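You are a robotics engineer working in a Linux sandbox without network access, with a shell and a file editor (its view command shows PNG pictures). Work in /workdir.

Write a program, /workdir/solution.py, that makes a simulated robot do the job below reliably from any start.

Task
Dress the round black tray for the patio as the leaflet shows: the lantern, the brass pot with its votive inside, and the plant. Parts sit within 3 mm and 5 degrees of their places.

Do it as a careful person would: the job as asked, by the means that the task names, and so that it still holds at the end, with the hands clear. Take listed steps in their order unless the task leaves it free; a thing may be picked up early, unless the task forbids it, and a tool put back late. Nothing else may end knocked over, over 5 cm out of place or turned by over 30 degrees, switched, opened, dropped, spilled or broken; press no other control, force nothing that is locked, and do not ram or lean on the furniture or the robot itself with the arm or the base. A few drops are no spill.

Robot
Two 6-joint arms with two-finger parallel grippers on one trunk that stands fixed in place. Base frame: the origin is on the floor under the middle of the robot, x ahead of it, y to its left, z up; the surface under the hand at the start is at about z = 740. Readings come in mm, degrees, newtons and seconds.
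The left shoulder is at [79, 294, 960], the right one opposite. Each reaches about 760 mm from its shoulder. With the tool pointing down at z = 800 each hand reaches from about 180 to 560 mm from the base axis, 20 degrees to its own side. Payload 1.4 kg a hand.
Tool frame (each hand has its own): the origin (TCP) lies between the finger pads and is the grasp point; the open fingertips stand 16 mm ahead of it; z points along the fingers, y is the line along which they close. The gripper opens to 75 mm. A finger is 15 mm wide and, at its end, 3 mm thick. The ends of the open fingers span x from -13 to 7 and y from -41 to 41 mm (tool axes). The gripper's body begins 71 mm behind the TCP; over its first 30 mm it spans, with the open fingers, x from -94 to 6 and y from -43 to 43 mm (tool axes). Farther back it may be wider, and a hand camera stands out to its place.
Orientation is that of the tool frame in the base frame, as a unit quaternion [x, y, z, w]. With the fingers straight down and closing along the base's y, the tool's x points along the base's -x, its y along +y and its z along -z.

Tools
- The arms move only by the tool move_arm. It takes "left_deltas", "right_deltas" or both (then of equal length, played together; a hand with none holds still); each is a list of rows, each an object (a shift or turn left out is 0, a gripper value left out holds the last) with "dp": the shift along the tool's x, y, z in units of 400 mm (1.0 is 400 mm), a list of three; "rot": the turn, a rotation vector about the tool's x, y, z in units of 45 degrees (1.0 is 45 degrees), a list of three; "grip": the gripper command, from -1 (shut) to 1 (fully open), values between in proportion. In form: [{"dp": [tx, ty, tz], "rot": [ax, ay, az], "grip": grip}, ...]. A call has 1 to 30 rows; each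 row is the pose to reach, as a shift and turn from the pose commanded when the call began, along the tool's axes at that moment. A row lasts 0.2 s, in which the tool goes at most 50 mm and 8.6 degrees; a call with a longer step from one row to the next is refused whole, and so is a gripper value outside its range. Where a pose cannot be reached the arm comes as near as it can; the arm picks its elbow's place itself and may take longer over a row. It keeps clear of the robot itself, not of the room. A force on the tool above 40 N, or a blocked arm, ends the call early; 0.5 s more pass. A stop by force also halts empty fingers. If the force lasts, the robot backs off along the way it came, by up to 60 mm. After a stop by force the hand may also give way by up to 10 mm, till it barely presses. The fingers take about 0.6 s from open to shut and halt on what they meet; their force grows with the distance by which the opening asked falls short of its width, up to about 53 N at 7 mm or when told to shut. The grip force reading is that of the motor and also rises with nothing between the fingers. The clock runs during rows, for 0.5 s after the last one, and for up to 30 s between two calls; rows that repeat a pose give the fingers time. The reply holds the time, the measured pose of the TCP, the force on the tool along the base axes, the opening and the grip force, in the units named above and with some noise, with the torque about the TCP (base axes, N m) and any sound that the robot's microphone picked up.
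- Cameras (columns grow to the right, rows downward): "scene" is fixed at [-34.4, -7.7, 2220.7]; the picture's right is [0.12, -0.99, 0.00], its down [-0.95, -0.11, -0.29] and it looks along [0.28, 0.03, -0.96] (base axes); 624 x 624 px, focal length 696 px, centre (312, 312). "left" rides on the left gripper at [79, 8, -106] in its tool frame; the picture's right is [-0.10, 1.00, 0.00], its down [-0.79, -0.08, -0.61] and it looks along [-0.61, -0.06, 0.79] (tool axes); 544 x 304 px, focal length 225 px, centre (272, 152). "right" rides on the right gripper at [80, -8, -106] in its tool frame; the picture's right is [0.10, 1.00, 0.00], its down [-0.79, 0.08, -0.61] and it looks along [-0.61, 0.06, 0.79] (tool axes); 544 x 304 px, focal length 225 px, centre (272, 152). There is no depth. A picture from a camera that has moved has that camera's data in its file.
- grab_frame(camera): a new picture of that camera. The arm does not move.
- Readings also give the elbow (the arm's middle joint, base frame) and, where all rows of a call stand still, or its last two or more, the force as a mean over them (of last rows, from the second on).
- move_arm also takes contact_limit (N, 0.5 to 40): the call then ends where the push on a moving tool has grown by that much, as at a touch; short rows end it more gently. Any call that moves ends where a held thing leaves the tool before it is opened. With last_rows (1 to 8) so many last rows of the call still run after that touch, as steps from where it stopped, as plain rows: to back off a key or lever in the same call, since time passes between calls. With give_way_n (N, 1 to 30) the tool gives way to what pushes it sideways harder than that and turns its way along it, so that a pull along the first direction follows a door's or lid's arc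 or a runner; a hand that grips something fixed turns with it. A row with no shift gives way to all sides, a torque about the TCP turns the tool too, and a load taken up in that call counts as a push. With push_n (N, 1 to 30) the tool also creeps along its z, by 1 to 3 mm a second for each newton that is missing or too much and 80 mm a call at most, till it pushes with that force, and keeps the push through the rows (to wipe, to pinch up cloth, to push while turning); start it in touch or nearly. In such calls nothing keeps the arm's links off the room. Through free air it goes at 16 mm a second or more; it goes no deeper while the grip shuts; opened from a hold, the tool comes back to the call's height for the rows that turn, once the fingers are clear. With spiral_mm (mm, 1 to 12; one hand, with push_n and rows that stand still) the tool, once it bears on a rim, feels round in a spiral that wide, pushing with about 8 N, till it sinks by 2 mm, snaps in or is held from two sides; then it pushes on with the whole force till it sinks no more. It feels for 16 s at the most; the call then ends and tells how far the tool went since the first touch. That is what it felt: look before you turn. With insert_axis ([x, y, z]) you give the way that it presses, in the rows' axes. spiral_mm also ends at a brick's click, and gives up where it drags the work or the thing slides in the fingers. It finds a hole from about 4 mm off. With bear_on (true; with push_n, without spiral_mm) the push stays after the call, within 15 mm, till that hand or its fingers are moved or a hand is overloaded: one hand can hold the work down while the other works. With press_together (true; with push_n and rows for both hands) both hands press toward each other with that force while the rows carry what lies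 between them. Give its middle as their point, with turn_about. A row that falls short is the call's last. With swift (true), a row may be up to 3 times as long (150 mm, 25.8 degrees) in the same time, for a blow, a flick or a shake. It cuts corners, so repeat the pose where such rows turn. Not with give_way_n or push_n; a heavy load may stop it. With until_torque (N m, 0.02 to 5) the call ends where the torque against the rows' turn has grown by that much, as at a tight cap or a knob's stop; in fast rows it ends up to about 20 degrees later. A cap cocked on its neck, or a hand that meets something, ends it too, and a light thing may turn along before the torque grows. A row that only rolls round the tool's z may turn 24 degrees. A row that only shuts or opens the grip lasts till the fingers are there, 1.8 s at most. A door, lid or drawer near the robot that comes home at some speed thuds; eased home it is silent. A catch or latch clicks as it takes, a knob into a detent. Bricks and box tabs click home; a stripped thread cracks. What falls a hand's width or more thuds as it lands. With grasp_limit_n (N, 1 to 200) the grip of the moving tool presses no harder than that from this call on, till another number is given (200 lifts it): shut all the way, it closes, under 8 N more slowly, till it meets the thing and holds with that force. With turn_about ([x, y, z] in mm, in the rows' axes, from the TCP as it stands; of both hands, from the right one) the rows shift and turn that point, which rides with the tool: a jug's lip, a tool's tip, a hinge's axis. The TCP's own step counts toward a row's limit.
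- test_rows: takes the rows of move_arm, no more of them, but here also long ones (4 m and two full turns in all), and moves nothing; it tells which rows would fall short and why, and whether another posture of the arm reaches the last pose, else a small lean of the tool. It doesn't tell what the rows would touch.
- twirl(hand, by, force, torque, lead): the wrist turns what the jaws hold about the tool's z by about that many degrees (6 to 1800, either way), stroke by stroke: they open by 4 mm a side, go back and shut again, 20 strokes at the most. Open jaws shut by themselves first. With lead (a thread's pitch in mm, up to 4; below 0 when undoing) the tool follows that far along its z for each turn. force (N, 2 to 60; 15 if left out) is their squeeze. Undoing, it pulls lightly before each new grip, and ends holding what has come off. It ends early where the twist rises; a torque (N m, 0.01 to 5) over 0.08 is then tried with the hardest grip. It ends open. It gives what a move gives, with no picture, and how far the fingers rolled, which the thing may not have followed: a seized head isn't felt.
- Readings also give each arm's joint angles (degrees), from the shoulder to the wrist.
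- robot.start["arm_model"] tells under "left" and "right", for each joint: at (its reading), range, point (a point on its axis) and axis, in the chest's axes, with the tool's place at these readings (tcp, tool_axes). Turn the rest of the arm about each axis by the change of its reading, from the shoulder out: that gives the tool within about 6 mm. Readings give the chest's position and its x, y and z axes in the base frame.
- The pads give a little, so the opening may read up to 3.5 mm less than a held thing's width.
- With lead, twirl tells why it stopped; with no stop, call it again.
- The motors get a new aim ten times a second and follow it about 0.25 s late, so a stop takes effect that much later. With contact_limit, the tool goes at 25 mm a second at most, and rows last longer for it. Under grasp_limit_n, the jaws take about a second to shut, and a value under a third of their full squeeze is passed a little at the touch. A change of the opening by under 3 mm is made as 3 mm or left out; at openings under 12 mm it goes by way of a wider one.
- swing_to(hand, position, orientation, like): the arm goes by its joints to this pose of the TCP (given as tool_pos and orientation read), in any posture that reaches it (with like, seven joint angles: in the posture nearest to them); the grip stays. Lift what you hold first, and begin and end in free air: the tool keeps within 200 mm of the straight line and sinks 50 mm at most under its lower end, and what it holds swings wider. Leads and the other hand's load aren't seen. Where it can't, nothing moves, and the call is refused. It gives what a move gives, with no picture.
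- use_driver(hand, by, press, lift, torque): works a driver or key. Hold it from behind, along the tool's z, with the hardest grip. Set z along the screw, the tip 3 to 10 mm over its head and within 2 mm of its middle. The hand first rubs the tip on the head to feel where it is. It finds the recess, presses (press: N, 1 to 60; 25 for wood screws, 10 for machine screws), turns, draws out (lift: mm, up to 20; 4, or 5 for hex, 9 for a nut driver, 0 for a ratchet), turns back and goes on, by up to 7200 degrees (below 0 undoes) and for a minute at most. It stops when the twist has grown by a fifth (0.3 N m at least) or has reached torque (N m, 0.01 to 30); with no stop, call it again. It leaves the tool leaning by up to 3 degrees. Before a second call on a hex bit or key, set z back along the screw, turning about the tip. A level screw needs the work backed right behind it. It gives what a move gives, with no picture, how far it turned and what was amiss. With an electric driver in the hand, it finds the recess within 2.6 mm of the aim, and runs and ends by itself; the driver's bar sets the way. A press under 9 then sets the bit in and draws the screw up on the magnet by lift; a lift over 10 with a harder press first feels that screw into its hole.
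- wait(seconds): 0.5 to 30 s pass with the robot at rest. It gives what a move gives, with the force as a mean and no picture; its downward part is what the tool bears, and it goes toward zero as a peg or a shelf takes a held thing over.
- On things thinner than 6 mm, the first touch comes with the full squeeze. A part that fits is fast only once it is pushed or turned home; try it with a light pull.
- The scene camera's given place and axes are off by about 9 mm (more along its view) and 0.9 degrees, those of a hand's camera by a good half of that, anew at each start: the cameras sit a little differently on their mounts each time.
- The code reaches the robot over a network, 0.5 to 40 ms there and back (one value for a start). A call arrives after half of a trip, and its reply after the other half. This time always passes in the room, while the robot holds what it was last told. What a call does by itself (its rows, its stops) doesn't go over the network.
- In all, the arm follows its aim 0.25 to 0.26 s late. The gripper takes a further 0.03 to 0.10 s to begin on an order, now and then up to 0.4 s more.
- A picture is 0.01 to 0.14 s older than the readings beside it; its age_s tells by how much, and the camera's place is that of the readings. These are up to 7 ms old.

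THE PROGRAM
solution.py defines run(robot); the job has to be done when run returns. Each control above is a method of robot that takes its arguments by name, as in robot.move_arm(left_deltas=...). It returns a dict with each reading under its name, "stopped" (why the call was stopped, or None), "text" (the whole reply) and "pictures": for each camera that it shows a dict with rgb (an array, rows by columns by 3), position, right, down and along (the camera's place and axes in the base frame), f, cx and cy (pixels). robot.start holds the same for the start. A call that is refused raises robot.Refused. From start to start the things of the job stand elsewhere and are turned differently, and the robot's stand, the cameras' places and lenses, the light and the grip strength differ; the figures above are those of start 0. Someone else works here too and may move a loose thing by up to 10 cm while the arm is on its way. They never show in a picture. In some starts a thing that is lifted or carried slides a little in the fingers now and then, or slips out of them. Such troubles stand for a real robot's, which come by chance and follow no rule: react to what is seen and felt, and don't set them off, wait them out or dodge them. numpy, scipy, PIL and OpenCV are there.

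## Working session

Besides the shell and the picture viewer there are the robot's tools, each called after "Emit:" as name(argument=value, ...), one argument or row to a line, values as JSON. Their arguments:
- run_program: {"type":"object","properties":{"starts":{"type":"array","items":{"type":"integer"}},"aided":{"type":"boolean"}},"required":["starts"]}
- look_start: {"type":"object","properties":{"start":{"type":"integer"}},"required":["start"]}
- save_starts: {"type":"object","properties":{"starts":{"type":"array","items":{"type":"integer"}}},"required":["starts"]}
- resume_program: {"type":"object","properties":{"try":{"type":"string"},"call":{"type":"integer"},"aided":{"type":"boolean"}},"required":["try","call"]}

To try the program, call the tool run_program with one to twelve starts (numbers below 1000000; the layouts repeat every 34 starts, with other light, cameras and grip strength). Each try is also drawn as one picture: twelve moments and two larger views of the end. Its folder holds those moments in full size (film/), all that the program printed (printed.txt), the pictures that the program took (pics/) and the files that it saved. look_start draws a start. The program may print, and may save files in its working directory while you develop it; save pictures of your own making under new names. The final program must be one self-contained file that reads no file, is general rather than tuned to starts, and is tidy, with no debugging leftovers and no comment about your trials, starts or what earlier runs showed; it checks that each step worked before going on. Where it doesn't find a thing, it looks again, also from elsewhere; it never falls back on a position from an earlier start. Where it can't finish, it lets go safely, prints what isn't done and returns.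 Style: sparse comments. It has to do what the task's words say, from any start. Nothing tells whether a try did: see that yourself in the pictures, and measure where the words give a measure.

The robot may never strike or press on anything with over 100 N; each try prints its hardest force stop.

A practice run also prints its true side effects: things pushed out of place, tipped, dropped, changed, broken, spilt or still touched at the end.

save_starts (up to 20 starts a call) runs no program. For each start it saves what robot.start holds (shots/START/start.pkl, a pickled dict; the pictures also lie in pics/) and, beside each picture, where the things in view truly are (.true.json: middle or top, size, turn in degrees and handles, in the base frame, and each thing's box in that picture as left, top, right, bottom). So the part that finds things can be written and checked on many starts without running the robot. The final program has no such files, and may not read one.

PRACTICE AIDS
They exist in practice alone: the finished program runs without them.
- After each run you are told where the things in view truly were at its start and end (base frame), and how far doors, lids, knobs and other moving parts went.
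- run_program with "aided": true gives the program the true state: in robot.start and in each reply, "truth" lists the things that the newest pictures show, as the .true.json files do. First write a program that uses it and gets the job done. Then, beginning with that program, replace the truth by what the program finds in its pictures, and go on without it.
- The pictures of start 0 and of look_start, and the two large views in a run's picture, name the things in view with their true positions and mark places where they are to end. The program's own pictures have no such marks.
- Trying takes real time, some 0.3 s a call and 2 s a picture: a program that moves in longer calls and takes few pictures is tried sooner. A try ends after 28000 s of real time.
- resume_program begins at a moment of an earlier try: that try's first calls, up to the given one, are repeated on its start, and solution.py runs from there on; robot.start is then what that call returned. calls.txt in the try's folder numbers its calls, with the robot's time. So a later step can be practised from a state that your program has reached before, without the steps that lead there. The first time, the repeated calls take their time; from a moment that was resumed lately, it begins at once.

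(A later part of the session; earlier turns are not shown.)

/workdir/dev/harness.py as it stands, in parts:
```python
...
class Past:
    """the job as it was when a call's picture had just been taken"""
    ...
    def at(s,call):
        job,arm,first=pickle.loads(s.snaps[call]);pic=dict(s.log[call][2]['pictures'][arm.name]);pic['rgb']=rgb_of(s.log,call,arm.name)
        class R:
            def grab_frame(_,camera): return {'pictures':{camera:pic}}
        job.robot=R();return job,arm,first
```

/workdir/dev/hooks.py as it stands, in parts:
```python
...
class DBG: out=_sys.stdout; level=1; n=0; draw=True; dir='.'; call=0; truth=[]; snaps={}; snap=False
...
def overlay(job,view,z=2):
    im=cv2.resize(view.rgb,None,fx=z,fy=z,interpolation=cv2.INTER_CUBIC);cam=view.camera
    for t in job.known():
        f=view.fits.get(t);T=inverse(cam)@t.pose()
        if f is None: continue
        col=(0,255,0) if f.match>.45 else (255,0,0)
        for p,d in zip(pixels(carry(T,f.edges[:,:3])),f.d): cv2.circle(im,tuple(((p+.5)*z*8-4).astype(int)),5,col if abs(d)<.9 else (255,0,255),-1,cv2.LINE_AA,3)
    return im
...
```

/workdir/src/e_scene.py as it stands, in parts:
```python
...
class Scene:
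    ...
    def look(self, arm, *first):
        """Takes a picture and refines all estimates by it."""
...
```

```bash
cd /workdir && cat src/i_job.py; cat dev/full.py; cat lg.sh
```

```text
# ---------------------------------------------------------------- the job

FLOOR = 5.
SWEEP = (660, 110, 30), (630, 380, 25), (440, 440, 5), (430, 240, 5), (270, 360, 0)
SPRIG_SWEEP = (340, -380, 38), (200, -490, 20), (120, -270, 15), (-20, -400, 5), (-90, -520, 0)
SEARCH_ORDER = 'leaflet', 'planter', 'sleeve', 'pot', 'lantern base', 'lantern lid', 'pot lid', 'candle', 'votive', 'block'


class Job(Gardener):
    """The leaflet's steps, each checked and tried again if it went wrong."""

    def __init__(self, robot):
        super().__init__(robot)
        tray, pot, base, sleeve = (self.parts[name] for name in ('tray', 'pot', 'lantern base', 'sleeve'))
        right, front, back = (Seat(tray, spot) for spot in circle(85, FLOOR, np.array([-85, 155, 35]) * RAD))
        self.seats = {'planter': right, 'pot': front, 'lantern base': back,
                      'votive': Seat(pot, (0, 0, 5), 7.5, 57, front), 'candle': Seat(base, (0, 0, 7), 20.5, 0, back),
                      'sleeve': Seat(base, (0, 0, 7), 8.5, 90, back),
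                      'pot lid': Seat(pot, (0, 0, 54.7), 7, 0, front), 'lantern lid': Seat(sleeve, (0, 0, 142.7), 7, 0, back)}

    def survey(self, arm, spots, distance=400, lowest=None, bearing=None):
        """Pictures of spots of the table, leaving out those that the camera cannot get to."""
        views = []
        for x, y, slant in spots:
            try:
                self.view_from(arm, np.array([x, y, TABLE]), distance, slant, row=78, bearing=bearing,
                               lowest=lowest or (940 if x < 500 else 990), through=self.known())
                views.append(self.look(arm))
            except Trouble as trouble:
                dbg('skipped view', x, y, trouble)
        return views

    def sweep(self, arm, jitter=0.):
        """Pictures of an arm's side of the table."""
        self.park(self.other(arm))
        spots = np.array(SWEEP) * [1, arm.side, 1] + [0, 40, 0]
        return self.survey(arm, spots + self.random.normal(size=spots.shape) * [jitter, jitter, 0], 400 - jitter)

    def calibrate(self, arm):
        """Looks at the tray from several sides."""
        self.park(self.other(arm))
        views = []
        for slant, twist in (20, 0), (10, 55), (28, -50), (5, -20), (35, 20), (15, 80):
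            spot = np.array([400, 45 + 40 * arm.side, TABLE]) if self.tray.T is None else self.tray.spot()
            self.view_from(arm, spot, 370, slant, twist=twist * arm.side * RAD, row=95, lowest=975, through=self.known())
            views.append(self.look(arm, *[self.tray] * (self.tray.T is not None)))
            if self.tray.T is None:
                self.find(self.tray, views[-1:])
            if sum(self.sighted(view, self.tray) for view in views) == 3:
                self.learn_wood(views)
                return views
        self.tray.T = None
        raise Trouble('the tray was not found')

    def explore(self):
        views = []
        for arm in self.arms:
            views += self.calibrate(arm)[:1] + self.sweep(arm)
        for more in (True, True, False):
            for name in SEARCH_ORDER:
                if self.parts[name].T is None:
                    self.find(self.parts[name], views)
            if all(part.T is not None for part in self.parts.values()) or not more:
                break
            views = self.sweep(self.right, 40) + self.sweep(self.left, 40)
        if self.leaflet.T is None:
            raise Trouble('the leaflet was not found')
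        self.spot_sprigs()

    def loose_sprigs(self):
        return [sprig for sprig in self.sprigs if sprig not in self.placed]

    def spot_sprigs(self):
        """Finds the loose sprigs anew, also behind the leaflet and, after setbacks, on the tray."""
        arm, jitter = self.right, 12 * min(self.setbacks, 4)
        for either in self.arms:
            self.rise(either)
        self.park(self.left)
        views = []
        for spot, slant, distance, bearing in ((100, -200), 50, 300, -100), ((70, -230), 35, 260, -135):
            x, y = (self.leaflet.T @ [*spot, 0, 1])[:2] + self.random.normal(size=2) * jitter / 2
            views += self.survey(arm, [(x, y, slant)], distance + 20, 900, bearing * RAD)
        spots = np.array(SPRIG_SWEEP + ((0, -60, 15), (-60, -200, 10)) * (self.setbacks > 1), float)
        spots[:, :2] += self.tray.spot()[:2] + self.random.normal(size=(len(spots), 2)) * jitter
        self.find_sprigs(views + self.survey(arm, spots, 335, 920), self.loose_sprigs())

    def nearest_arm(self, spot):
        return min(self.arms, key=lambda arm: norm((arm.shoulder - spot) * [0, 1, 0] + [0, 30, 0]))

    def rise(self, arm):
        """Lifts a hand straight up, above all that may stand where it is not expected."""
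        height = TABLE + 200 - arm.tool()[Z, 3]
        if height > 0:
            self.go(arm, self.raised(arm, arm.q, height))

    def end_views(self, thing):
        """Pictures of a lying part from above and from both its ends, which tell its top from its bottom."""
        x, y, _ = thing.middle()
        arm, heading = self.nearest_arm(thing.spot()), np.arctan2(thing.T[Y, Z], thing.T[X, Z])
        self.park(self.other(arm))
        return [view for slant, end in ((45, 0), (45, np.pi), (10, 0))
                for view in self.survey(arm, [(x, y, slant)], 170 + thing.shape.height, TABLE + 60, heading + end)]

    def search(self, thing):
        """Looks for a lost part: around where it last was, then over the whole table."""
        last, thing.T = None if thing.T is None else thing.spot(), None

        def spotted(views, near=None):
            levels = (TABLE, near), (TABLE + FLOOR, self.tray.spot())
            if any(self.find(thing, views, *level) for level in levels):
                return True
            for z, around in levels if thing.shape.on_side is not None else ():
                if self.find(thing, views, z, around, lying=True):
                    middle = thing.middle()
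                    return self.find(thing, self.end_views(thing) + views[-2:], z, middle, lying=True)
            return len(views) > 4 and self.find(thing, views, TABLE + 9, near, lean=8)

        for arm in self.arms:
            self.rise(arm)
        if last is not None:
            arm, views = self.nearest_arm(last), []
            self.park(self.other(arm))
            for dx, dy in (0, 0), (70, 70), (-70, -70), (70, -70), (-70, 70):
                views += self.survey(arm, [(last[X] + dx, last[Y] + dy, 5)], 330, 940)
                if len(views) > 1 and spotted(views, last):
                    return
        views = []
        for arm in self.arms:
            views += self.sweep(arm, 30) + self.survey(arm, [(*self.tray.spot()[:2], 10)])
        if not spotted(views):
            raise Trouble(f'the {thing.name} was not found')

    def inspect(self, thing, distance=210, times=None):
        """Looks at a thing from close by, and finds a part again if it has gone."""
        is_sprig = thing in self.sprigs
        wanted = times or 1 + is_sprig
        for slant in 15, 32, 5, 40, 22:
            if thing.T is None or thing.missed > 1:
                if is_sprig:
                    break
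                self.search(thing)
            spot = thing.middle() + UP * thing.shape.height / 2 * thing.T[Z, Z] * (not is_sprig)
            arm = self.nearest_arm(spot)
            self.park(self.other(arm))
            self.view_from(arm, spot, distance, slant, through=[thing, *self.sprigs])
            missed = thing.missed
            if self.sighted(self.look(arm, thing), thing):
                thing.missed, wanted = 0, wanted - 1
            else:
                thing.missed = max(thing.missed, missed + 1)
            if not wanted:
                return
        raise Trouble(f'the {thing.name} cannot be made out')

    def put_aside(self, thing, avoid):
        self.inspect(thing)
        _, arm, grasp = self.choose(thing, None, self.arms)
        if not arm:
            raise Trouble(f'the {thing.name} is out of reach')
        self.take(arm, thing, HOLDS[thing.name], grasp)
        self.put_down(arm, avoid)

    def stand_up(self, thing):
        """Sets a part that has fallen over upright, after turning it on the table if need be."""
        for _ in range(3):
            if thing.tilt() < 45 * RAD:
                return
            (_, hold, grasp), arm = min(((self.rearrangement(arm, thing), arm) for arm in self.arms), key=lambda option: option[0][0])
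            dbg('stand up', thing.name, arm.name, _, hold and np.arccos(-grasp[2, 2]) / RAD)
            if not hold:
                self.make_room(thing, lambda: any(self.rearrangement(arm, thing)[1] for arm in self.arms))
            else:
                self.take(arm, thing, hold, grasp)
                self.put_down(arm)
            self.inspect(thing)
        raise Trouble(f'the {thing.name} lies on its side')

    def make_room(self, thing, works):
        """Moves a neighbour without which taking a thing works, or else the thing itself, to a free place."""
        loose = [other for other in self.known() if other.name in self.seats and other not in self.placed]
        for other in sorted(loose, key=lambda other: norm(other.spot() - thing.spot()) or np.inf):
            if other is not thing:
                T, other.T = other.T, None
                helps, other.T = norm(T[:3, 3] - thing.spot()) < 300 and works(), T
            if (other is thing or helps) and self.choose(other, None, self.arms)[1]:
                return self.put_aside(other, thing)
        raise Trouble(f'the {thing.name} is out of reach')

    def sits(self, arm, thing, seat):
        """Whether a part that has been let go shows in its place."""
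        self.rest(thing, seat.host, seat.spot, 1. if seat.depth else 100.)
        views = [self.look(arm, seat.host, thing)]
        for slant in (0, 20):
            self.view_from(arm, thing.spot() + [0, 0, thing.shape.height], 300 - 50 * bool(seat.depth), slant, row=85, through=self.known())
            views.append(self.look(arm, seat.host, thing))
            if self.sighted(views[-1], thing):
                break
        seat.miss(thing)  # dbg
        off = thing.spot() - seat.target()
        twist = wrap(np.arctan2(thing.T[Y, X], thing.T[X, X]), np.pi / 2) if thing is self.planter else 0
        return (any(self.sighted(view, thing) for view in views) and norm(off[:2]) < seat.leeway + .3 + .2 * self.setbacks
                and abs(off[Z]) < 2.5 and max(thing.tilt(), abs(twist)) < 2.5 * RAD)

    def fit_part(self, name):
        thing, seat = self.parts[name], self.seats[name]
        if seat.host.missed:
            self.inspect(seat.host, 210 + seat.host.shape.radius)
        self.inspect(thing)
        self.stand_up(thing)
        if not self.choose(thing, seat, self.arms)[1]:
            self.make_room(thing, lambda: self.choose(thing, seat, self.arms)[1])
            self.inspect(thing)
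        _, arm, grasp = self.choose(thing, seat, self.arms)
        if not arm:
            raise Trouble(f'the {name} is out of reach')
        self.take(arm, thing, HOLDS[name], grasp)
        self.lower(arm, seat)
        self.let_go(arm)
        if not self.sits(arm, thing, seat):
            raise Trouble(f'the {name} is not in its place')
        self.placed[thing] = seat
        dbg('placed', name, [(other.name, round(norm((other.spot() - seat.root.spot())[:2]), 1)) for other in self.stack(seat)])

    def strayed(self):
        """The first of the placed parts that is no longer where the plan has it."""
        for thing, seat in self.placed.items():
            if thing.missed > 2 and thing not in self.sprigs:
                self.persist(self.inspect, thing, 260)
            off = thing.spot() - seat.root.spot()
            if thing not in self.sprigs and (norm(off[:2]) > 2.8 or thing.tilt() > 4 * RAD):
                return thing

    def unstack(self, lowest):
        """Takes off what has been placed over a part, so that it can be set anew."""
        stack = self.stack(self.placed[lowest])
        for thing in stack[:stack.index(lowest):-1]:
            del self.placed[thing]
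            self.persist(self.put_aside, thing, lowest)
        del self.placed[lowest]

    def ready_sprig(self, arm, seat):
        """A sprig that lies well for planting. If none does, one is laid out anew."""
        for turns_left in (2, 1, 0):
            if any(sprig.T is None or sprig.missed for sprig in self.loose_sprigs()):
                self.spot_sprigs()
            loose = [sprig for sprig in self.loose_sprigs() if sprig.T is not None]
            if not loose:
                raise Trouble('no more sprigs were found')
            cost, sprig = min(((self.choose(sprig, seat, [arm])[0], sprig) for sprig in loose), key=lambda option: option[0])
            if cost < 15 - 4 * turns_left + self.setbacks or not turns_left:
                break
            better, other = min(((self.rearrangement(arm, sprig)[0], sprig) for sprig in loose), key=lambda option: option[0])
            if not np.isfinite(better) or better > cost + 4:
                break
            self.inspect(other)
            _, hold, grasp = self.rearrangement(arm, other)
            dbg('rearrange', better, hold and hold.width, hold is ASKEW)
            if hold:
                self.take(arm, other, hold, grasp)
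                self.lay_down(arm)
                self.inspect(other, times=1)
        return sprig

    def fit_sprig(self, seat):
        arm = self.right
        sprig = self.ready_sprig(arm, seat)
        self.inspect(sprig)
        grasp = self.choose(sprig, seat, [arm])[2]
        if grasp is None:
            raise Trouble('no sprig is within reach')
        self.take(arm, sprig, HOLDS['sprig'], grasp)
        if not self.leafy(self.plant(arm, seat), sprig):
            self.inspect(sprig)
        if seat.miss(sprig)[0] > 4 or sprig.tilt() > 10 * RAD:
            raise Trouble('a sprig is not in its hole')
        sprig.put(shift(*seat.spot()), sigmas(1, 2))
        self.placed[sprig] = seat
        dbg('placed sprig')

    def free_hands(self):
        """Puts down what the hands hold and draws them back."""
        for arm, gently in itertools.product(self.arms, (True, True, False)):
            try:
                if arm.held and arm.grips() and gently:
                    self.put_down(arm)
                elif arm.hold:
                    if arm.held and arm.grips():
                        self.sink(arm)
                    if arm.held:
                        arm.held.missed = 1
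                    self.let_go(arm)
            except Trouble as trouble:
                dbg('TROUBLE in recovery', trouble)

    def persist(self, step, *arguments):
        """Tries a step until it has worked."""
        for self.setbacks in range(8):
            try:
                return step(*arguments)
            except Trouble as trouble:
                dbg('TROUBLE', trouble)
                last = trouble
                self.free_hands()
        raise last

    def dress(self):
        self.persist(self.explore)
        redone = 0
        while to_do := [name for name in self.seats if self.parts[name] not in self.placed]:
            self.persist(self.fit_part, to_do[0])
            if redone < 4 and (thing := self.strayed()):
                dbg('UNSTACK', thing.name)
                self.unstack(thing)
                redone += 1
        for sprig in self.sprigs:
            sprig.missed = 1
        for seat in self.holes():
            self.persist(self.fit_sprig, seat)

    def finish(self):
        for arm in self.arms:
            try:
                self.park(arm)
            except Trouble as trouble:
                print(f'Not parked: {trouble}.')
        missing = [name for name in self.seats if self.parts[name] not in self.placed] + ['sprig' for sprig in self.sprigs if sprig not in self.placed]
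        print(f'Not in place: {", ".join(missing)}.' if missing else 'The tray is dressed.')


def run(robot):
    job = Job(robot)
    try:
        job.dress()
    except Trouble as trouble:
        print(f'Stopped: {trouble}.')
    job.finish()
import sys; sys.path.insert(0,'/workdir/dev')
import prog as P, harness as H
def run(robot):
    H.harness(robot,P,P.run)
#!/bin/bash
# lg.sh run [pattern] [width] [from] [to]
grep -v "^    \[" $(ls -d runs/$1* | head -1)/log.txt | awk -F'[][]' -v a=${4:-0} -v b=${5:-99999} '($2+0>=a && $2+0<=b) || $0 !~ /^\[/' | grep -E "${2:-gripped|placed|TROUBLE|moved|CUT|Error|END|no way|rearr}" | cut -c1-${3:-190}
```

```bash
cd /workdir && cat t66.py; echo ------; cat t55.py; echo -----; cat dev/harness.py; echo ----; cat dev/hooks.py; ls tmp/*.pkl; ls runs | tail -30
```

```text
import sys,pickle;sys.path.insert(0,'/workdir/dev')
import numpy as np,prog as P,cv2
def load(n):
    D=pickle.load(open(f'tmp/views_{n[:3]}{n[-1]}.pkl','rb'))
    for v,*_ in D: v.lab=cv2.GaussianBlur(cv2.cvtColor(np.float32(v.rgb)/255,cv2.COLOR_RGB2Lab),(0,0),.7);v.depth=np.float32(v.depth)
    return D
def ev(sh,D,show=False):
    m=[];s=[]
    for v,T,S,others,held,run,call in D:
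        v.search=lambda e,T,S,sp:T
        f=v.fit(sh,T,S+np.diag(P.sigmas(.4,1. if held else .3)**2),others)
        if f: m.append(f.match);s.append(np.mean(np.exp(-(f.d/.8)**2)*(f.weight>.5)))
    if show: print(np.round(np.percentile(m,[2,10,25,50,75]),2),round(np.mean(s),3))
    return np.mean(s)
if __name__=='__main__':
    sh=P.SHAPES['pot lid'];D=load('pot lid')
    def setp(x): sh.rings=[((x[0],47,40,30),(9.5,x[1],x[2],x[3]),P.GOLD,P.IN,P.ALL),((x[4],x[4],x[4]-.7,x[4]-2.3),(x[5],x[6]-2.5,x[6]-.8,x[6]),P.ANY,P.EITHER,P.ALL)]
    sh.rings=[(52.1,9.5,P.GOLD,P.IN,P.ALL),(6.7,42.5,P.BRASS,P.IN,P.ALL)];ev(sh,D,True)
    x=np.array([52.1,14.3,19,23,8.3,32,44]);setp(x);best=ev(sh,D,True)
    for step in(.6,.6,.3):
        for k in range(1,7):
            for sg in(1,-1):
                y=x.copy();y[k]+=sg*step*(.5 if k==4 else 1);setp(y);s=ev(sh,D)
                if s>best: x,best=y,s;break
        print(x,best)
    setp(x);ev(sh,D,True)
------
# offline: whole sprig stage with a kinematic stand-in
import sys,time;sys.path.insert(0,'/workdir/dev')
from t53 import *
def fake(job):
    job.calls=0
    for a in job.arms:
        def play(path,opening=None,touching=False,hold=1,a=a):
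            assert np.isfinite(path).all()
            a.q=path[-1];job.calls+=1+len(path)//29
            if opening is not None: a.width=a.opening=opening
        def grip(o,n=200,a=a): a.opening=o;a.width=o or a.hold.width;job.calls+=1
        a.play=play;a.grip=grip
    def look(arm,*a):
        class V: fits={t:Fit(None,None,100,1) for t in job.known()}
        job.calls+=1;return V
    job.look=look;job.leafy=lambda *a:True
    def spot():
        for s in job.sprigs: s.missed=0
    job.spot_sprigs=spot
    return job
if __name__=='__main__':
  import prog
  for run in sys.argv[1:]:
    job=fake(state(run));o=[];t0=time.time()
    def dbg(*a,level=1):
        if a[0] in('TROUBLE','TROUBLE in recovery'): o.append(f'<{a[1]}>')
        if a[0]=='rearrange': o.append(f'r{a[1]:.1f}')
        if a[0]=='placed sprig': o.append('OK')
    prog.dbg=dbg
    try:
        for seat in job.holes()[:sum(s.T is not None for s in job.sprigs)]: job.persist(job.fit_sprig,seat)
        for a in job.arms: job.park(a)
    except Trouble as t: o.append('FAILED')
    print(run[4:],round(time.time()-t0),job.calls,' '.join(o)[:400],flush=True)
-----
import sys,pickle,traceback,time,os,json
import numpy as np,cv2
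class Proxy:
    def __init__(s,robot,DBG):
        s.r=robot;s.start=robot.start;s.Refused=robot.Refused;s.log=[('start',{},robot.start)];s.D=DBG;s.seen=[];s.note(robot.start)
    def note(s,r):
        new=r.get('truth') or []
        s.seen=[t for t in s.seen if not any(t['name']==x['name'] and ('sprig' != t['name'][-5:] or np.linalg.norm(np.subtract(t['centre'],x['centre']))<25) for x in new)]+list(new)
        s.D.truth=s.seen
    def __getattr__(s,n):
        if n.startswith('__'): raise AttributeError(n)
        def f(**k):
            r=getattr(s.r,n)(**k);s.D.call+=1;s.log.append((n,k,dict(r,pictures={c:dict(p,png=cv2.imencode('.png',p['rgb'])[1],rgb=None) for c,p in r.get('pictures',{}).items()})))
            if n=='grab_frame': s.note(r)
            return r
        return f
def snapshot(job,name):
    r=job.robot;job.robot=None;pickle.dump(job,open(name,'wb'));job.robot=r
def harness(robot,P,body):
    P.DBG.out=open('log.txt','w');P.DBG.snap=True;P.DBG.snaps={};P.DBG.call=P.DBG.n=0;r=Proxy(robot,P.DBG);t=time.process_time()
    try: body(r)
    except Exception:
        print(traceback.format_exc()[-600:]);P.dbg(traceback.format_exc())
    P.dbg('END cpu',time.process_time()-t,'calls',P.DBG.call)
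    pickle.dump(r.log,open('log.pkl','wb'));pickle.dump(P.DBG.snaps,open('snaps.pkl','wb'))
def report(P,job,truth=None):
    truth=truth or P.DBG.truth
    for t in job.known():
        c=(t.pose()@[0,0,t.shape.height/2,1])[:3] if t.name!='leaflet' else (t.pose()@[96,0,132,1])[:3]
        m=[x for x in truth if x['name'].endswith(t.name)]
        if m:
            x=min(m,key=lambda x:np.linalg.norm(c-x['centre']));z=t.pose()[:3,2]
            yaw=np.arctan2(z[1],z[0]) if t.name=='sprig' else np.arctan2(*t.pose()[1::-1,0])
            P.dbg('REP',t.name,c,'err',c-x['centre'],'tilt',t.tilt()/P.RAD,x['tilt'],'yaw',yaw/P.RAD,x['yaw'])
    P.dbg('unknown',[t.name for t in [*job.parts.values(),*job.sprigs] if t.T is None])
class Replay:
    """replays a logged run, as long as the calls are of the same kind"""
    class Refused(Exception): pass
    def __init__(s,d): s.log=pickle.load(open(d+'/log.pkl','rb'));s.start=s.log[0][2];s.k=0
    def __getattr__(s,n):
        if n.startswith('__'): raise AttributeError(n)
        def f(**k):
            s.k+=1;assert s.log[s.k][0]==n,(s.k,n);return s.log[s.k][2]
        return f
def load(P,r,run,call):
    job=pickle.load(open(f'/workdir/runs/{run}/job{call}.pkl','rb'));job.robot=r;P.DBG.call=call
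    for t in [*job.parts.values(),*job.sprigs]: t.shape=P.SHAPES[t.name]
    fresh=object.__new__(P.Job);r0=pickle.load(open(f'/workdir/shots/0/start.pkl','rb'))
    class R: start=r0
    fresh.__init__(R)
    for k,v in vars(fresh).items():
        if not hasattr(job,k): setattr(job,k,v)
    for a,b in zip([*job.arms,*job.parts.values(),*job.sprigs],[*fresh.arms,*fresh.parts.values(),*fresh.sprigs]):
        for k,v in vars(b).items():
            if not hasattr(a,k): setattr(a,k,v)
    for n,s in fresh.seats.items(): s.host=job.parts[s.host.name];job.seats[n]=s
    return job

def rgb_of(log,call,name):
    return cv2.imdecode(log[call][2]['pictures'][name]['png'],cv2.IMREAD_COLOR)
class Past:
    """the job as it was when a call's picture had just been taken"""
    def __init__(s,run):
        import glob
        d=sorted(glob.glob(f'/workdir/runs/{run}*'))[0];s.log=pickle.load(open(d+'/log.pkl','rb'));s.snaps=pickle.load(open(d+'/snaps.pkl','rb'));s.dir=d
    def at(s,call):
        job,arm,first=pickle.loads(s.snaps[call]);pic=dict(s.log[call][2]['pictures'][arm.name]);pic['rgb']=rgb_of(s.log,call,arm.name)
        class R:
            def grab_frame(_,camera): return {'pictures':{camera:pic}}
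        job.robot=R();return job,arm,first
----
# dev hooks: logging + overlays
import pickle as _pk, os as _os, sys as _sys, time as _time
np.set_printoptions(precision=2,suppress=True,linewidth=220)
class DBG: out=_sys.stdout; level=1; n=0; draw=True; dir='.'; call=0; truth=[]; snaps={}; snap=False
_ALL={**SHAPES,"prop":PROP,"slab":SLAB[0]};_NAMES={id(s):n for n,s in _ALL.items()}
def _shape(n): return _ALL[n]
Shape.__reduce__=lambda s:(_shape,(_NAMES[id(s)],))
_HOLDS=[*HOLDS.values(),BY_LEAVES,BY_STEM,ASKEW,*TURNING["votive"],*TURNING["candle"]]
def _hold(k): return _HOLDS[k]
Hold.__reduce__=lambda s:(_hold,(_HOLDS.index(s),))
def dbg(*a,level=1):
    if level<=DBG.level or DBG.out is not _sys.stdout: print(('' if level==1 else '    ')+f'[{DBG.call}]',*[round(float(x),2) if isinstance(x,(float,np.floating)) else x for x in a],file=DBG.out,flush=True)
def overlay(job,view,z=2):
    im=cv2.resize(view.rgb,None,fx=z,fy=z,interpolation=cv2.INTER_CUBIC);cam=view.camera
    for t in job.known():
        f=view.fits.get(t);T=inverse(cam)@t.pose()
        if f is None: continue
        col=(0,255,0) if f.match>.45 else (255,0,0)
        for p,d in zip(pixels(carry(T,f.edges[:,:3])),f.d): cv2.circle(im,tuple(((p+.5)*z*8-4).astype(int)),5,col if abs(d)<.9 else (255,0,255),-1,cv2.LINE_AA,3)
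    return im
def dbg_view(job,view,when,first=()):
    if when=='before':
        DBG.n+=1
        if DBG.snap:
            r=job.robot;job.robot=None;DBG.snaps[DBG.call]=_pk.dumps((job,view.arm,first));job.robot=r
        return
    dbg('look',DBG.n,view.arm.name,' '.join(f"{t.name[:3]}{t.name[-1]}:{f.count}/{f.match*100:.0f}" for t,f in view.fits.items() if f))
    o=''
    for t in first:
        if t.T is None: continue
        c=(t.pose()@[0,0,t.shape.height/2,1])[:3];m=[x for x in DBG.truth if x['name'].endswith(t.name)]
        if m: x=min(m,key=lambda x:norm(c-x['centre']));o+=f" | {t.name} true {np.array(x['centre']).astype(int)} t{x['tilt']} y{x['yaw']:.0f} err {np.round(c-x['centre'],1)} t{t.tilt()/RAD:.1f}"
    if o: dbg('   ',o)
    if DBG.draw: cv2.imwrite(f'{DBG.dir}/v{DBG.call:03d}.jpg',overlay(job,view)[...,::-1],[1,85])
tmp/fits.pkl
tmp/fr.pkl
tmp/job250.pkl
tmp/job275.pkl
tmp/job292.pkl
tmp/job318.pkl
tmp/job355.pkl
tmp/job378.pkl
tmp/job414.pkl
tmp/job430.pkl
tmp/log.pkl
tmp/short_log.pkl
tmp/state_019_start14.pkl
tmp/state_019_start21.pkl
tmp/state_019_start23.pkl
tmp/state_019_start3.pkl
tmp/state_019_start33.pkl
tmp/state_019_start4.pkl
tmp/state_019_start5.pkl
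tmp/state_019_start6.pkl
tmp/state_019_start8.pkl
tmp/views017.pkl
tmp/views_land.pkl
tmp/views_lane.pkl
tmp/views_potd.pkl
tmp/views_pott.pkl
tmp/views_slee.pkl
019_start33
019_start4
019_start5
019_start6
019_start8
019_start9
020_start0
020_start2
021_start0
021_start2
022_start103
022_start105
022_start106
022_start108
022_start110
022_start111
022_start115
022_start116
022_start121
022_start125
022_start129
022_start135
023_start105
023_start106
023_start108
023_start110
023_start116
023_start121
023_start125
023_start135
```

```bash
cd /workdir && python build.py dev && cat t63.py | head -40; cat > t71.py <<'E'
# match stats of pot / candle with old vs new shapes over past runs
import sys,pickle,importlib.util;sys.path.insert(0,'/workdir/dev')
import numpy as np,prog as P,harness as H,copy
P.DBG.draw=False;P.DBG.level=0
names=sys.argv[1].split(',')
res={n:[] for n in names}
for run in sys.argv[2:]:
    past=H.Past(run)
    for call in sorted(past.snaps):
        job,arm,first=past.at(call)
        f=[t for t in first if t.name in names]
        if not f: continue
        v=job.look(arm,*first)
        for t in f:
            ft=v.fits.get(t)
            if ft: res[t.name].append((ft.match,ft.count,bool(t.holder),run,call))
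for n,r in res.items():
    for held in (False,True):
        m=[x[0] for x in r if x[2]==held]
        if m: print(n,'held' if held else 'free',len(m),np.round(np.percentile(m,[0,2,10,25,50,75]),2))
    print('  worst',[(round(x[0],2),x[1],x[3][-3:],x[4]) for x in sorted(r)[:5]])
E
(time python t71.py "pot,candle,pot lid,lantern lid,sleeve,lantern base,votive" 023_start105 023_start121 023_start135 023_start116) 2>&1 | tail -40
```

```text
# close-ups of a part from many slants, warped to look at it
import sys,glob,pickle;sys.path.insert(0,'/workdir/dev')
import numpy as np,prog as P,harness as H,cv2
name=sys.argv[1];sh=P.SHAPES[name];ims=[]
runs=sys.argv[2].split(',');C=[]
for run in runs:
    p=H.Past(run)
    for c in sorted(p.snaps):
        job,arm,first=pickle.loads(p.snaps[c]);t=job.parts[name]
        if t.T is None: continue
        T=P.inverse(arm.camera())@t.pose();eye=P.inverse(T)[:3,3];uv=P.pixels(P.carry(T,np.array([[0,0,sh.height*.6]])))[0]
        if T[2,3]>40 and 40<uv[0]<504 and 35<uv[1]<200 and np.linalg.norm(eye)<230 and not any(s.hides(P.carry(P.inverse(Q)@T,np.array([[0,0,sh.height]])),P.inverse(Q)[:3,3],4.,1.)[0] for s,Q in job.in_front(arm,t)):
            C.append((np.degrees(np.arctan2(np.hypot(*eye[:2]),eye[2]-sh.height/2)),np.linalg.norm(eye),run,c,T,H.rgb_of(p.log,c,arm.name)))
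for a in(10,25,35,45,55,70):
    s,dd,run,c,T,rgb=min(C,key=lambda x:abs(x[0]-a)+x[1]/12)
    mid=P.carry(T,np.array([[0,0,sh.height/2]]))[0];z=P.unit(mid);x=P.unit(np.cross(z,T[:3,2]));y=np.cross(z,x);R=np.array([x,y,z])
    f=np.linalg.norm(mid)*3.2;K=np.array([[f,0,200],[0,f,190],[0,0,1]]);K0=np.array([[P.FOCAL,0,P.CENTRE[0]],[0,P.FOCAL,P.CENTRE[1]],[0,0,1]])
    im=cv2.warpPerspective(rgb,K@R@np.linalg.inv(K0),(400,380),flags=cv2.INTER_CUBIC);im=np.uint8(255*(im/255)**.8)
    cv2.putText(im,f'{run[-3:]} {c} s{s:.0f} d{dd:.0f}',(4,14),0,.5,(255,255,255));ims.append(im)
cv2.imwrite('tmp/m.png',np.vstack([np.hstack(ims[:3]),np.hstack(ims[3:])])[...,::-1])
pot free 100 [0.2  0.38 0.76 0.84 0.88 0.93]
pot held 22 [0.81 0.83 0.85 0.87 0.88 0.89]
  worst [(np.float64(0.2), 98, '105', 377), (np.float64(0.3), 79, '105', 418), (np.float64(0.38), 37, '135', 276), (np.float64(0.38), 26, '105', 432), (np.float64(0.4), 62, '105', 416)]
candle free 47 [0.91 0.91 0.92 0.93 0.95 0.97]
candle held 36 [0.81 0.86 0.9  0.93 0.94 0.96]
  worst [(np.float64(0.81), 70, '116', 183), (np.float64(0.89), 88, '121', 198), (np.float64(0.89), 101, '135', 192), (np.float64(0.89), 103, '135', 482), (np.float64(0.9), 79, '135', 484)]
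pot lid free 40 [0.28 0.31 0.61 0.71 0.8  0.91]
pot lid held 55 [0.54 0.56 0.61 0.64 0.76 0.87]
  worst [(np.float64(0.28), 123, '121', 244), (np.float64(0.32), 127, '121', 264), (np.float64(0.47), 124, '121', 254), (np.float64(0.54), 127, '105', 375), (np.float64(0.56), 128, '105', 432)]
lantern lid free 41 [0.76 0.81 0.84 0.87 0.89 0.95]
lantern lid held 31 [0.76 0.76 0.77 0.8  0.85 0.88]
  worst [(np.float64(0.76), 243, '105', 455), (np.float64(0.76), 243, '105', 457), (np.float64(0.76), 243, '105', 461), (np.float64(0.76), 245, '105', 466), (np.float64(0.77), 243, '105', 463)]
sleeve free 87 [0.29 0.3  0.75 0.85 0.91 0.98]
sleeve held 35 [0.69 0.7  0.76 0.79 0.86 0.89]
  worst [(np.float64(0.29), 209, '135', 373), (np.float64(0.3), 216, '135', 352), (np.float64(0.3), 210, '135', 394), (np.float64(0.65), 60, '121', 321), (np.float64(0.69), 237, '116', 207)]
lantern base free 81 [0.02 0.68 0.84 0.87 0.9  0.93]
lantern base held 37 [0.81 0.81 0.82 0.91 0.95 0.97]
  worst [(np.float64(0.02), 381, '135', 119), (np.float64(0.6), 30, '116', 214), (np.float64(0.73), 188, '121', 203), (np.float64(0.8), 191, '121', 192), (np.float64(0.8), 221, '121', 196)]
votive free 29 [0.72 0.73 0.81 0.88 0.92 0.96]
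votive held 22 [0.59 0.6  0.62 0.67 0.8  0.85]
  worst [(np.float64(0.59), 66, '105', 271), (np.float64(0.62), 73, '116', 155), (np.float64(0.62), 66, '105', 269), (np.float64(0.64), 85, '116', 153), (np.float64(0.64), 76, '135', 174)]

real	1m54.740s
user	1m53.620s
sys	0m1.007s
```

```bash
cd /workdir && (time python t55.py 019_start14 019_start23 019_start8 019_start3 019_start33 019_start4) 2>&1 | tail -12; nproc; free -m
```

```text
start14 11 250 OK r2.0 OK r6.2 OK r19.4 OK
start23 19 270 r2.1 OK r3.6 OK r4.2 OK r19.5 OK
start8 13 228 OK r0.8 OK r0.8 OK <no sprig is within reach> <no sprig is within reach> r6.4 OK
start3 14 271 r1.6 OK r2.6 OK r3.0 OK r3.4 OK
start33 9 211 OK OK r1.6 OK r2.9 OK
start4 9 226 OK OK r1.6 OK r2.0 OK

real	1m16.385s
user	1m15.390s
sys	0m1.079s
2
               total        used        free      shared  buff/cache   available
Mem:            3984         369        3126          13         724        3614
Swap:              0           0           0
```

```bash
cd /workdir && cat t51.py && cat > t72.py <<'E'
# overlay with the current code for past calls: t72.py run:call ...
import sys;sys.path.insert(0,'/workdir/dev')
import numpy as np,prog as P,harness as H,cv2
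P.DBG.draw=False;ims=[];pasts={}
for a in sys.argv[1:]:
    run,call=a.split(':');past=pasts.setdefault(run,None) or H.Past(run);pasts[run]=past
    job,arm,first=past.at(int(call));v=job.look(arm,*first);im=P.overlay(job,v,2)
    raw=cv2.resize(v.rgb,None,fx=2,fy=2,interpolation=cv2.INTER_CUBIC)
    cv2.putText(im,a,(4,18),0,.6,(255,255,0),2);ims.append(np.hstack([raw[:480,200:900],im[:480,200:900]]))
cv2.imwrite('tmp/m.png',np.vstack(ims)[...,::-1])
E
python t72.py 023_start121:244 023_start105:377 023_start135:373
```

```text
import sys;sys.path.insert(0,'/workdir/dev')
import harness as H,cv2,numpy as np,pickle
p=H.Past(sys.argv[1]);ims=[]
for c in map(int,sys.argv[2].split(',')):
    n=list(p.log[c][2]['pictures'])[0];raw=H.rgb_of(p.log,c,n)[...,::-1]
    x0,y0,x1,y1=map(int,sys.argv[3].split(',')) if len(sys.argv)>3 else (0,0,544,304)
    a=cv2.resize(raw[y0:y1,x0:x1],None,fx=2,fy=2,interpolation=cv2.INTER_CUBIC);b=cv2.imread(f'{p.dir}/v{c:03d}.jpg')[2*y0:2*y1,2*x0:2*x1]
    ims.append(np.vstack([a,b]))
cv2.imwrite('tmp/m.png',np.hstack(ims))
[0] look 1 left potd:123/28 blok:81/100 sprg:14/93
[0] look 2 right pott:98/20 potd:127/59 tray:27/67 plar:85/95 lane:23/100 slee:40/72 land:51/92
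[0] look 3 left slee:209/29 tray:71/92 leat:42/100 potd:34/53 lane:73/3 pott:21/95 land:25/80 cane:49/39
```

View /workdir/tmp/m.png

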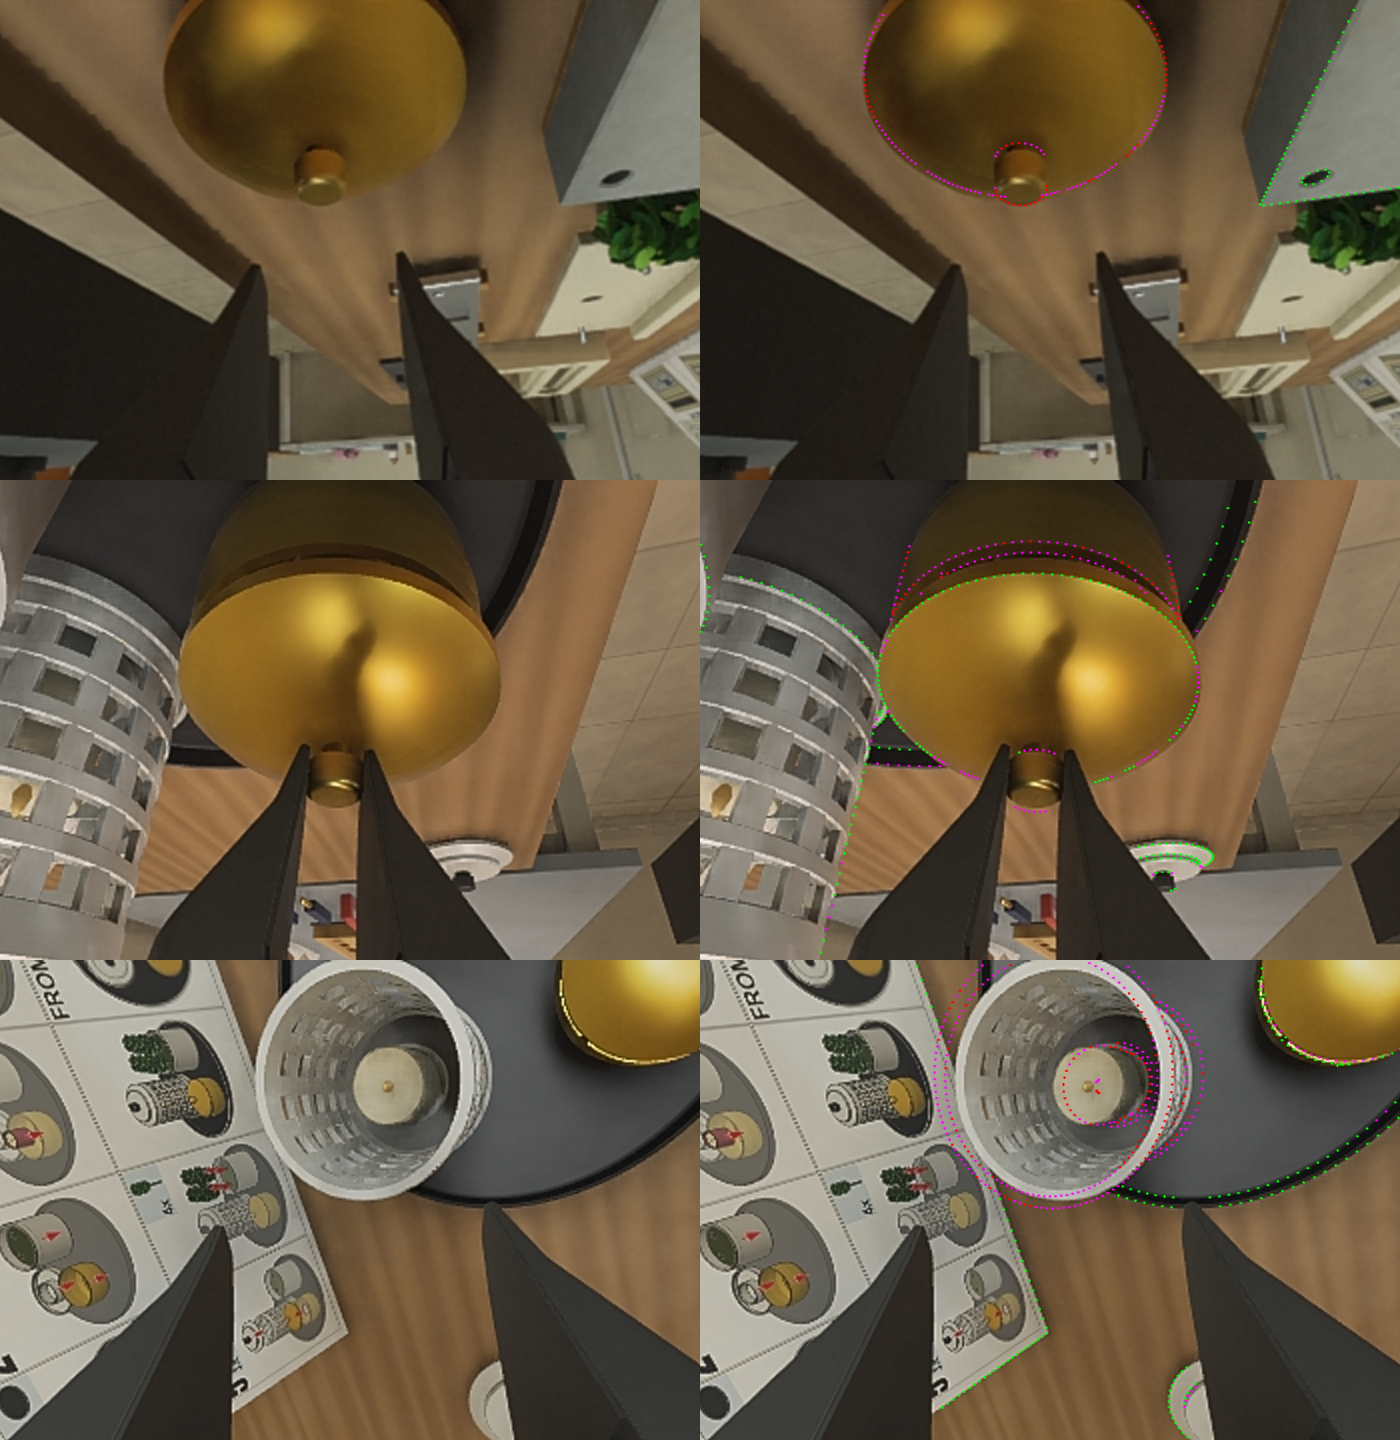

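```bash
cd /workdir && ./lg.sh 023_start135 "." 230 335 400 | grep -v "^\[.*over" | head -70
```

```text
[335] look 148 left land:231/76 leat:34/100
[335]      | lantern lid true [499 436 761] t0 y-121 err [ 2.3 -3.3 -0.3] t0.1
[337] look 149 left slee:196/98 tray:70/90 leat:41/100 potd:34/65 lane:62/76 land:30/87 cane:29/93
[337]      | sleeve true [514 135 827] t0 y30 err [ 0.8 -3.  -1.1] t0.2
[337] choose sleeve left 0.01 pitch 16.0
[339] look 150 left slee:300/91 tray:16/75 leat:82/88 plar:121/98 cane:26/96
[339]      | sleeve true [514 135 827] t0 y30 err [ 0.8 -3.  -1.1] t0.2
[341] look 151 left slee:296/82 tray:20/90 leat:77/77 lane:16/94 plar:122/96 cane:19/100
[341]      | sleeve true [514 135 827] t0 y30 err [ 0.8 -3.1 -1.1] t0.2
[343] look 152 left slee:285/78 tray:22/86 leat:71/66 lane:20/90 plar:78/99
[343]      | sleeve true [514 135 827] t0 y30 err [ 0.8 -3.1 -1.1] t0.2
[343] at grasp [-0.58  0.28  0.2   0.1   0.13  0.37]
[345] gripped sleeve 6.5
[346] look 153 left slee:245/89 tray:22/86 leat:72/75 lane:22/41 plar:79/99
[346]      | sleeve true [516 135 827] t0 y32 err [ 0.4 -3.7 -0.9] t0.2
[348] look 154 left slee:246/88 tray:19/79 leat:66/82 lane:17/65 plar:117/97
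[348]      | sleeve true [516 135 851] t0 y32 err [ 1.1 -3.4 -0.3] t0.1
[348] lifted sleeve 6.5 [-1.68 -1.45  0.14 -0.25  0.19 -2.48]
[348] TROUBLE no free way for the left arm
[352] look 155 left slee:214/28 tray:72/89 leat:41/100 potd:35/57 lane:67/15 land:28/89 cane:28/32
[352]      | sleeve true [519 134 827] t0 y32 err [-1.9 -2.4 23.7] t0.1
[354] look 156 left tray:127/56 leat:31/61 potd:47/68 lane:206/21 pott:16/81 land:31/100 cane:35/40
[356] look 157 left leat:42/100 tray:72/90 lane:115/16 potd:26/92 land:87/92 pott:18/89
[356] find sleeve False 0.5
[356] find sleeve [519.01 131.34 745.26] 0.87
[358] look 158 left slee:232/92 tray:32/72 leat:56/55 land:99/97 cane:25/76
[358]      | sleeve true [519 134 827] t0 y32 err [ 0.3 -2.3 -6.8] t0.1
[358] choose sleeve left 0.1 pitch 16.0
[360] look 159 left slee:292/85 tray:25/0 leat:67/51 plar:186/10 cane:28/64 blok:15/0 sprg:16/0 sprg:20/0
[360]      | sleeve true [519 134 827] t0 y32 err [ 0.1 -2.3 -6.6] t0.1
[362] moved planter 0.07 1.0 [ 2.79 -4.73 -1.63  0.31  0.53  0.91]
[362] look 160 left slee:284/75 tray:26/0 leat:65/52 plar:201/100 cane:24/75 sprg:16/0 sprg:20/0
[362]      | sleeve true [519 134 827] t0 y32 err [-0.  -2.4 -6.4] t0.1
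[364] look 161 left slee:271/70 tray:25/0 leat:47/45 plar:209/98 sprg:15/0 sprg:20/0
[364]      | sleeve true [519 134 827] t0 y32 err [-0.1 -2.5 -6.3] t0.1
[364] at grasp [ 0.84 -1.02  0.1  -0.41 -0.21  0.37]
[366] gripped sleeve 6.0
[367] look 162 left slee:235/77 tray:26/0 leat:60/38 plar:204/100 sprg:15/0 sprg:20/0
[367]      | sleeve true [521 134 828] t1 y30 err [-0.5 -3.1 -5. ] t1.1
[369] look 163 left slee:240/78 tray:26/4 leat:64/45 plar:206/100 sprg:16/0 sprg:20/0
[369]      | sleeve true [521 134 850] t1 y30 err [-1.  -3.1 -4.9] t0.9
[369] lifted sleeve 6.0 [ 0.39  3.37 -2.62 -0.27  0.83  3.72]
[369] TROUBLE no free way for the left arm
[373] look 164 left slee:209/29 tray:71/92 leat:42/100 potd:34/53 lane:73/1 pott:18/100 land:24/92 cane:30/30
[373]      | sleeve true [519 134 827] t0 y30 err [ 1.  -3.1 18. ] t0.9
[375] look 165 left tray:125/54 leat:33/64 potd:45/78 lane:210/17 pott:23/83 land:28/100 cane:37/24
[377] look 166 left leat:43/98 tray:71/89 lane:117/15 potd:24/92 land:81/98 pott:19/89
[377] find sleeve False 0.5
[377] find sleeve [520.22 131.34 745.23] 0.9
[379] moved candle 0.36 0.83 [-1.56 -0.03  1.24 -0.08  0.26 -0.18]
[379] look 167 left slee:223/92 tray:30/77 leat:56/55 land:99/97 cane:24/83
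[379]      | sleeve true [519 134 827] t0 y30 err [ 1.3 -2.2 -6.8] t0.0
[379] choose sleeve left 0.11 pitch 16.0
[381] look 168 left slee:297/88 tray:30/50 leat:70/56 plar:37/100 land:53/96 cane:28/86
[381]      | sleeve true [519 134 827] t0 y30 err [ 1.4 -2.3 -6.6] t0.1
[383] look 169 left slee:290/84 tray:31/45 leat:68/47 lane:17/41 plar:56/93 land:53/94 cane:22/95
[383]      | sleeve true [519 134 827] t0 y30 err [ 1.5 -2.3 -6.5] t0.1
[385] moved lantern base 0.21 0.89 [-1.54  2.19  2.78  0.    0.02  0.04]
[385] look 170 left slee:276/66 tray:35/37 leat:54/46 lane:18/89 plar:40/98 land:53/92
[385]      | sleeve true [519 134 827] t0 y30 err [ 1.5 -2.3 -6.4] t0.1
[385] at grasp [-0.57  0.   -0.51  0.17  0.45  0.29]
[387] gripped sleeve 6.2
[388] look 171 left slee:237/82 tray:36/28 leat:71/42 lane:19/84 plar:35/100 land:52/92
[388]      | sleeve true [521 135 827] t0 y31 err [-0.1 -3.1 -4.6] t0.4
[390] look 172 left slee:243/83 tray:34/74 leat:64/64 plar:55/29 land:49/94
[390]      | sleeve true [521 135 851] t0 y31 err [ 0.6 -3.5 -2.6] t0.4
[390] lifted sleeve 6.2 [-1.67 -1.79 -3.15  1.58 -0.11  2.89]
[390] TROUBLE no free way for the left arm
[394] look 173 left slee:214/29 tray:71/90 leat:40/100 potd:34/62 lane:50/54 pott:20/80 land:26/92 cane:28/43
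[394]      | sleeve true [521 134 827] t0 y33 err [ 0.7 -2.5 21.4] t0.4
```

```bash
cd /workdir && cat ed.py && ./lg.sh 023_start106 "." 200 255 275 | head -40; ls dev; grep -n "" runs/023_start106/calls.txt | sed -n 262,272p | cut -c1-160
```

```text
def sub(f,a,b):
    import glob
    f=glob.glob(f'/workdir/src/{f}_*.py')[0] if len(f)==1 else f
    s=open(f).read();assert s.count(a)==1,(f,s.count(a),a);open(f,'w').write(s.replace(a,b))
[256] look 110 left vote:138/96 leat:17/100 slee:52/75
[256]      | votive true [533 387 762] t0 y112 err [1.3 0.6 1.2] t0.1
[258] look 111 left vote:153/93 leat:15/87 slee:44/77
[258]      | votive true [533 387 762] t0 y112 err [1.3 0.7 1.2] t0.1
[258] at grasp [ 0.11 -0.44  0.13 -0.1  -0.16  0.21]
[261] gripped votive 38.8
[262] look 112 left vote:101/89 leat:15/73 slee:50/80
[262]      | votive true [533 387 762] t0 y112 err [1.8 0.4 0.7] t0.8
[264] look 113 left vote:101/97 leat:18/89 slee:58/79
[264]      | votive true [532 387 785] t0 y112 err [1.1 0.5 0.4] t1.4
[264] lifted votive 38.8 [0.32 0.18 0.91 0.97 1.09 4.39]
[265] CUT left stopped in row 9 (left hand): the held thing left the tool; the commanded pose is now the measured one []
[265] TROUBLE the left arm was stopped
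[269] look 114 left vote:90/0 land:96/74 slee:138/86 cane:14/64
[269]      | votive true [434 436 760] t90 y-178 err [104.1 -47.3 115.1] t0.5
[271] look 115 left land:119/78 slee:113/97
[273] look 116 left land:130/88 slee:36/100
[273] find votive False 0.5
[273] find votive False 0.5
[275] look 117 left tray:26/100 land:69/74 slee:152/97 cane:49/90
[275] find votive False 0.5
[275] find votive False 0.5
E.pkl
__pycache__
base.py
exp_explore.py
exp_land.py
exp_plant.py
expl.py
fake.py
final.py
fit0.py
full.py
harness.py
hooks.py
kin.py
ov.py
plot.py
prog.py
262:262 509.2 s grab_frame
263:263 511.9 s move_arm
264:264 511.9 s grab_frame
265:265 515.1 s move_arm
266:266 516.9 s move_arm
267:267 519.4 s move_arm
268:268 524.2 s move_arm
269:269 524.3 s grab_frame
270:270 526.4 s move_arm
271:271 526.4 s grab_frame
272:272 528.9 s move_arm
```

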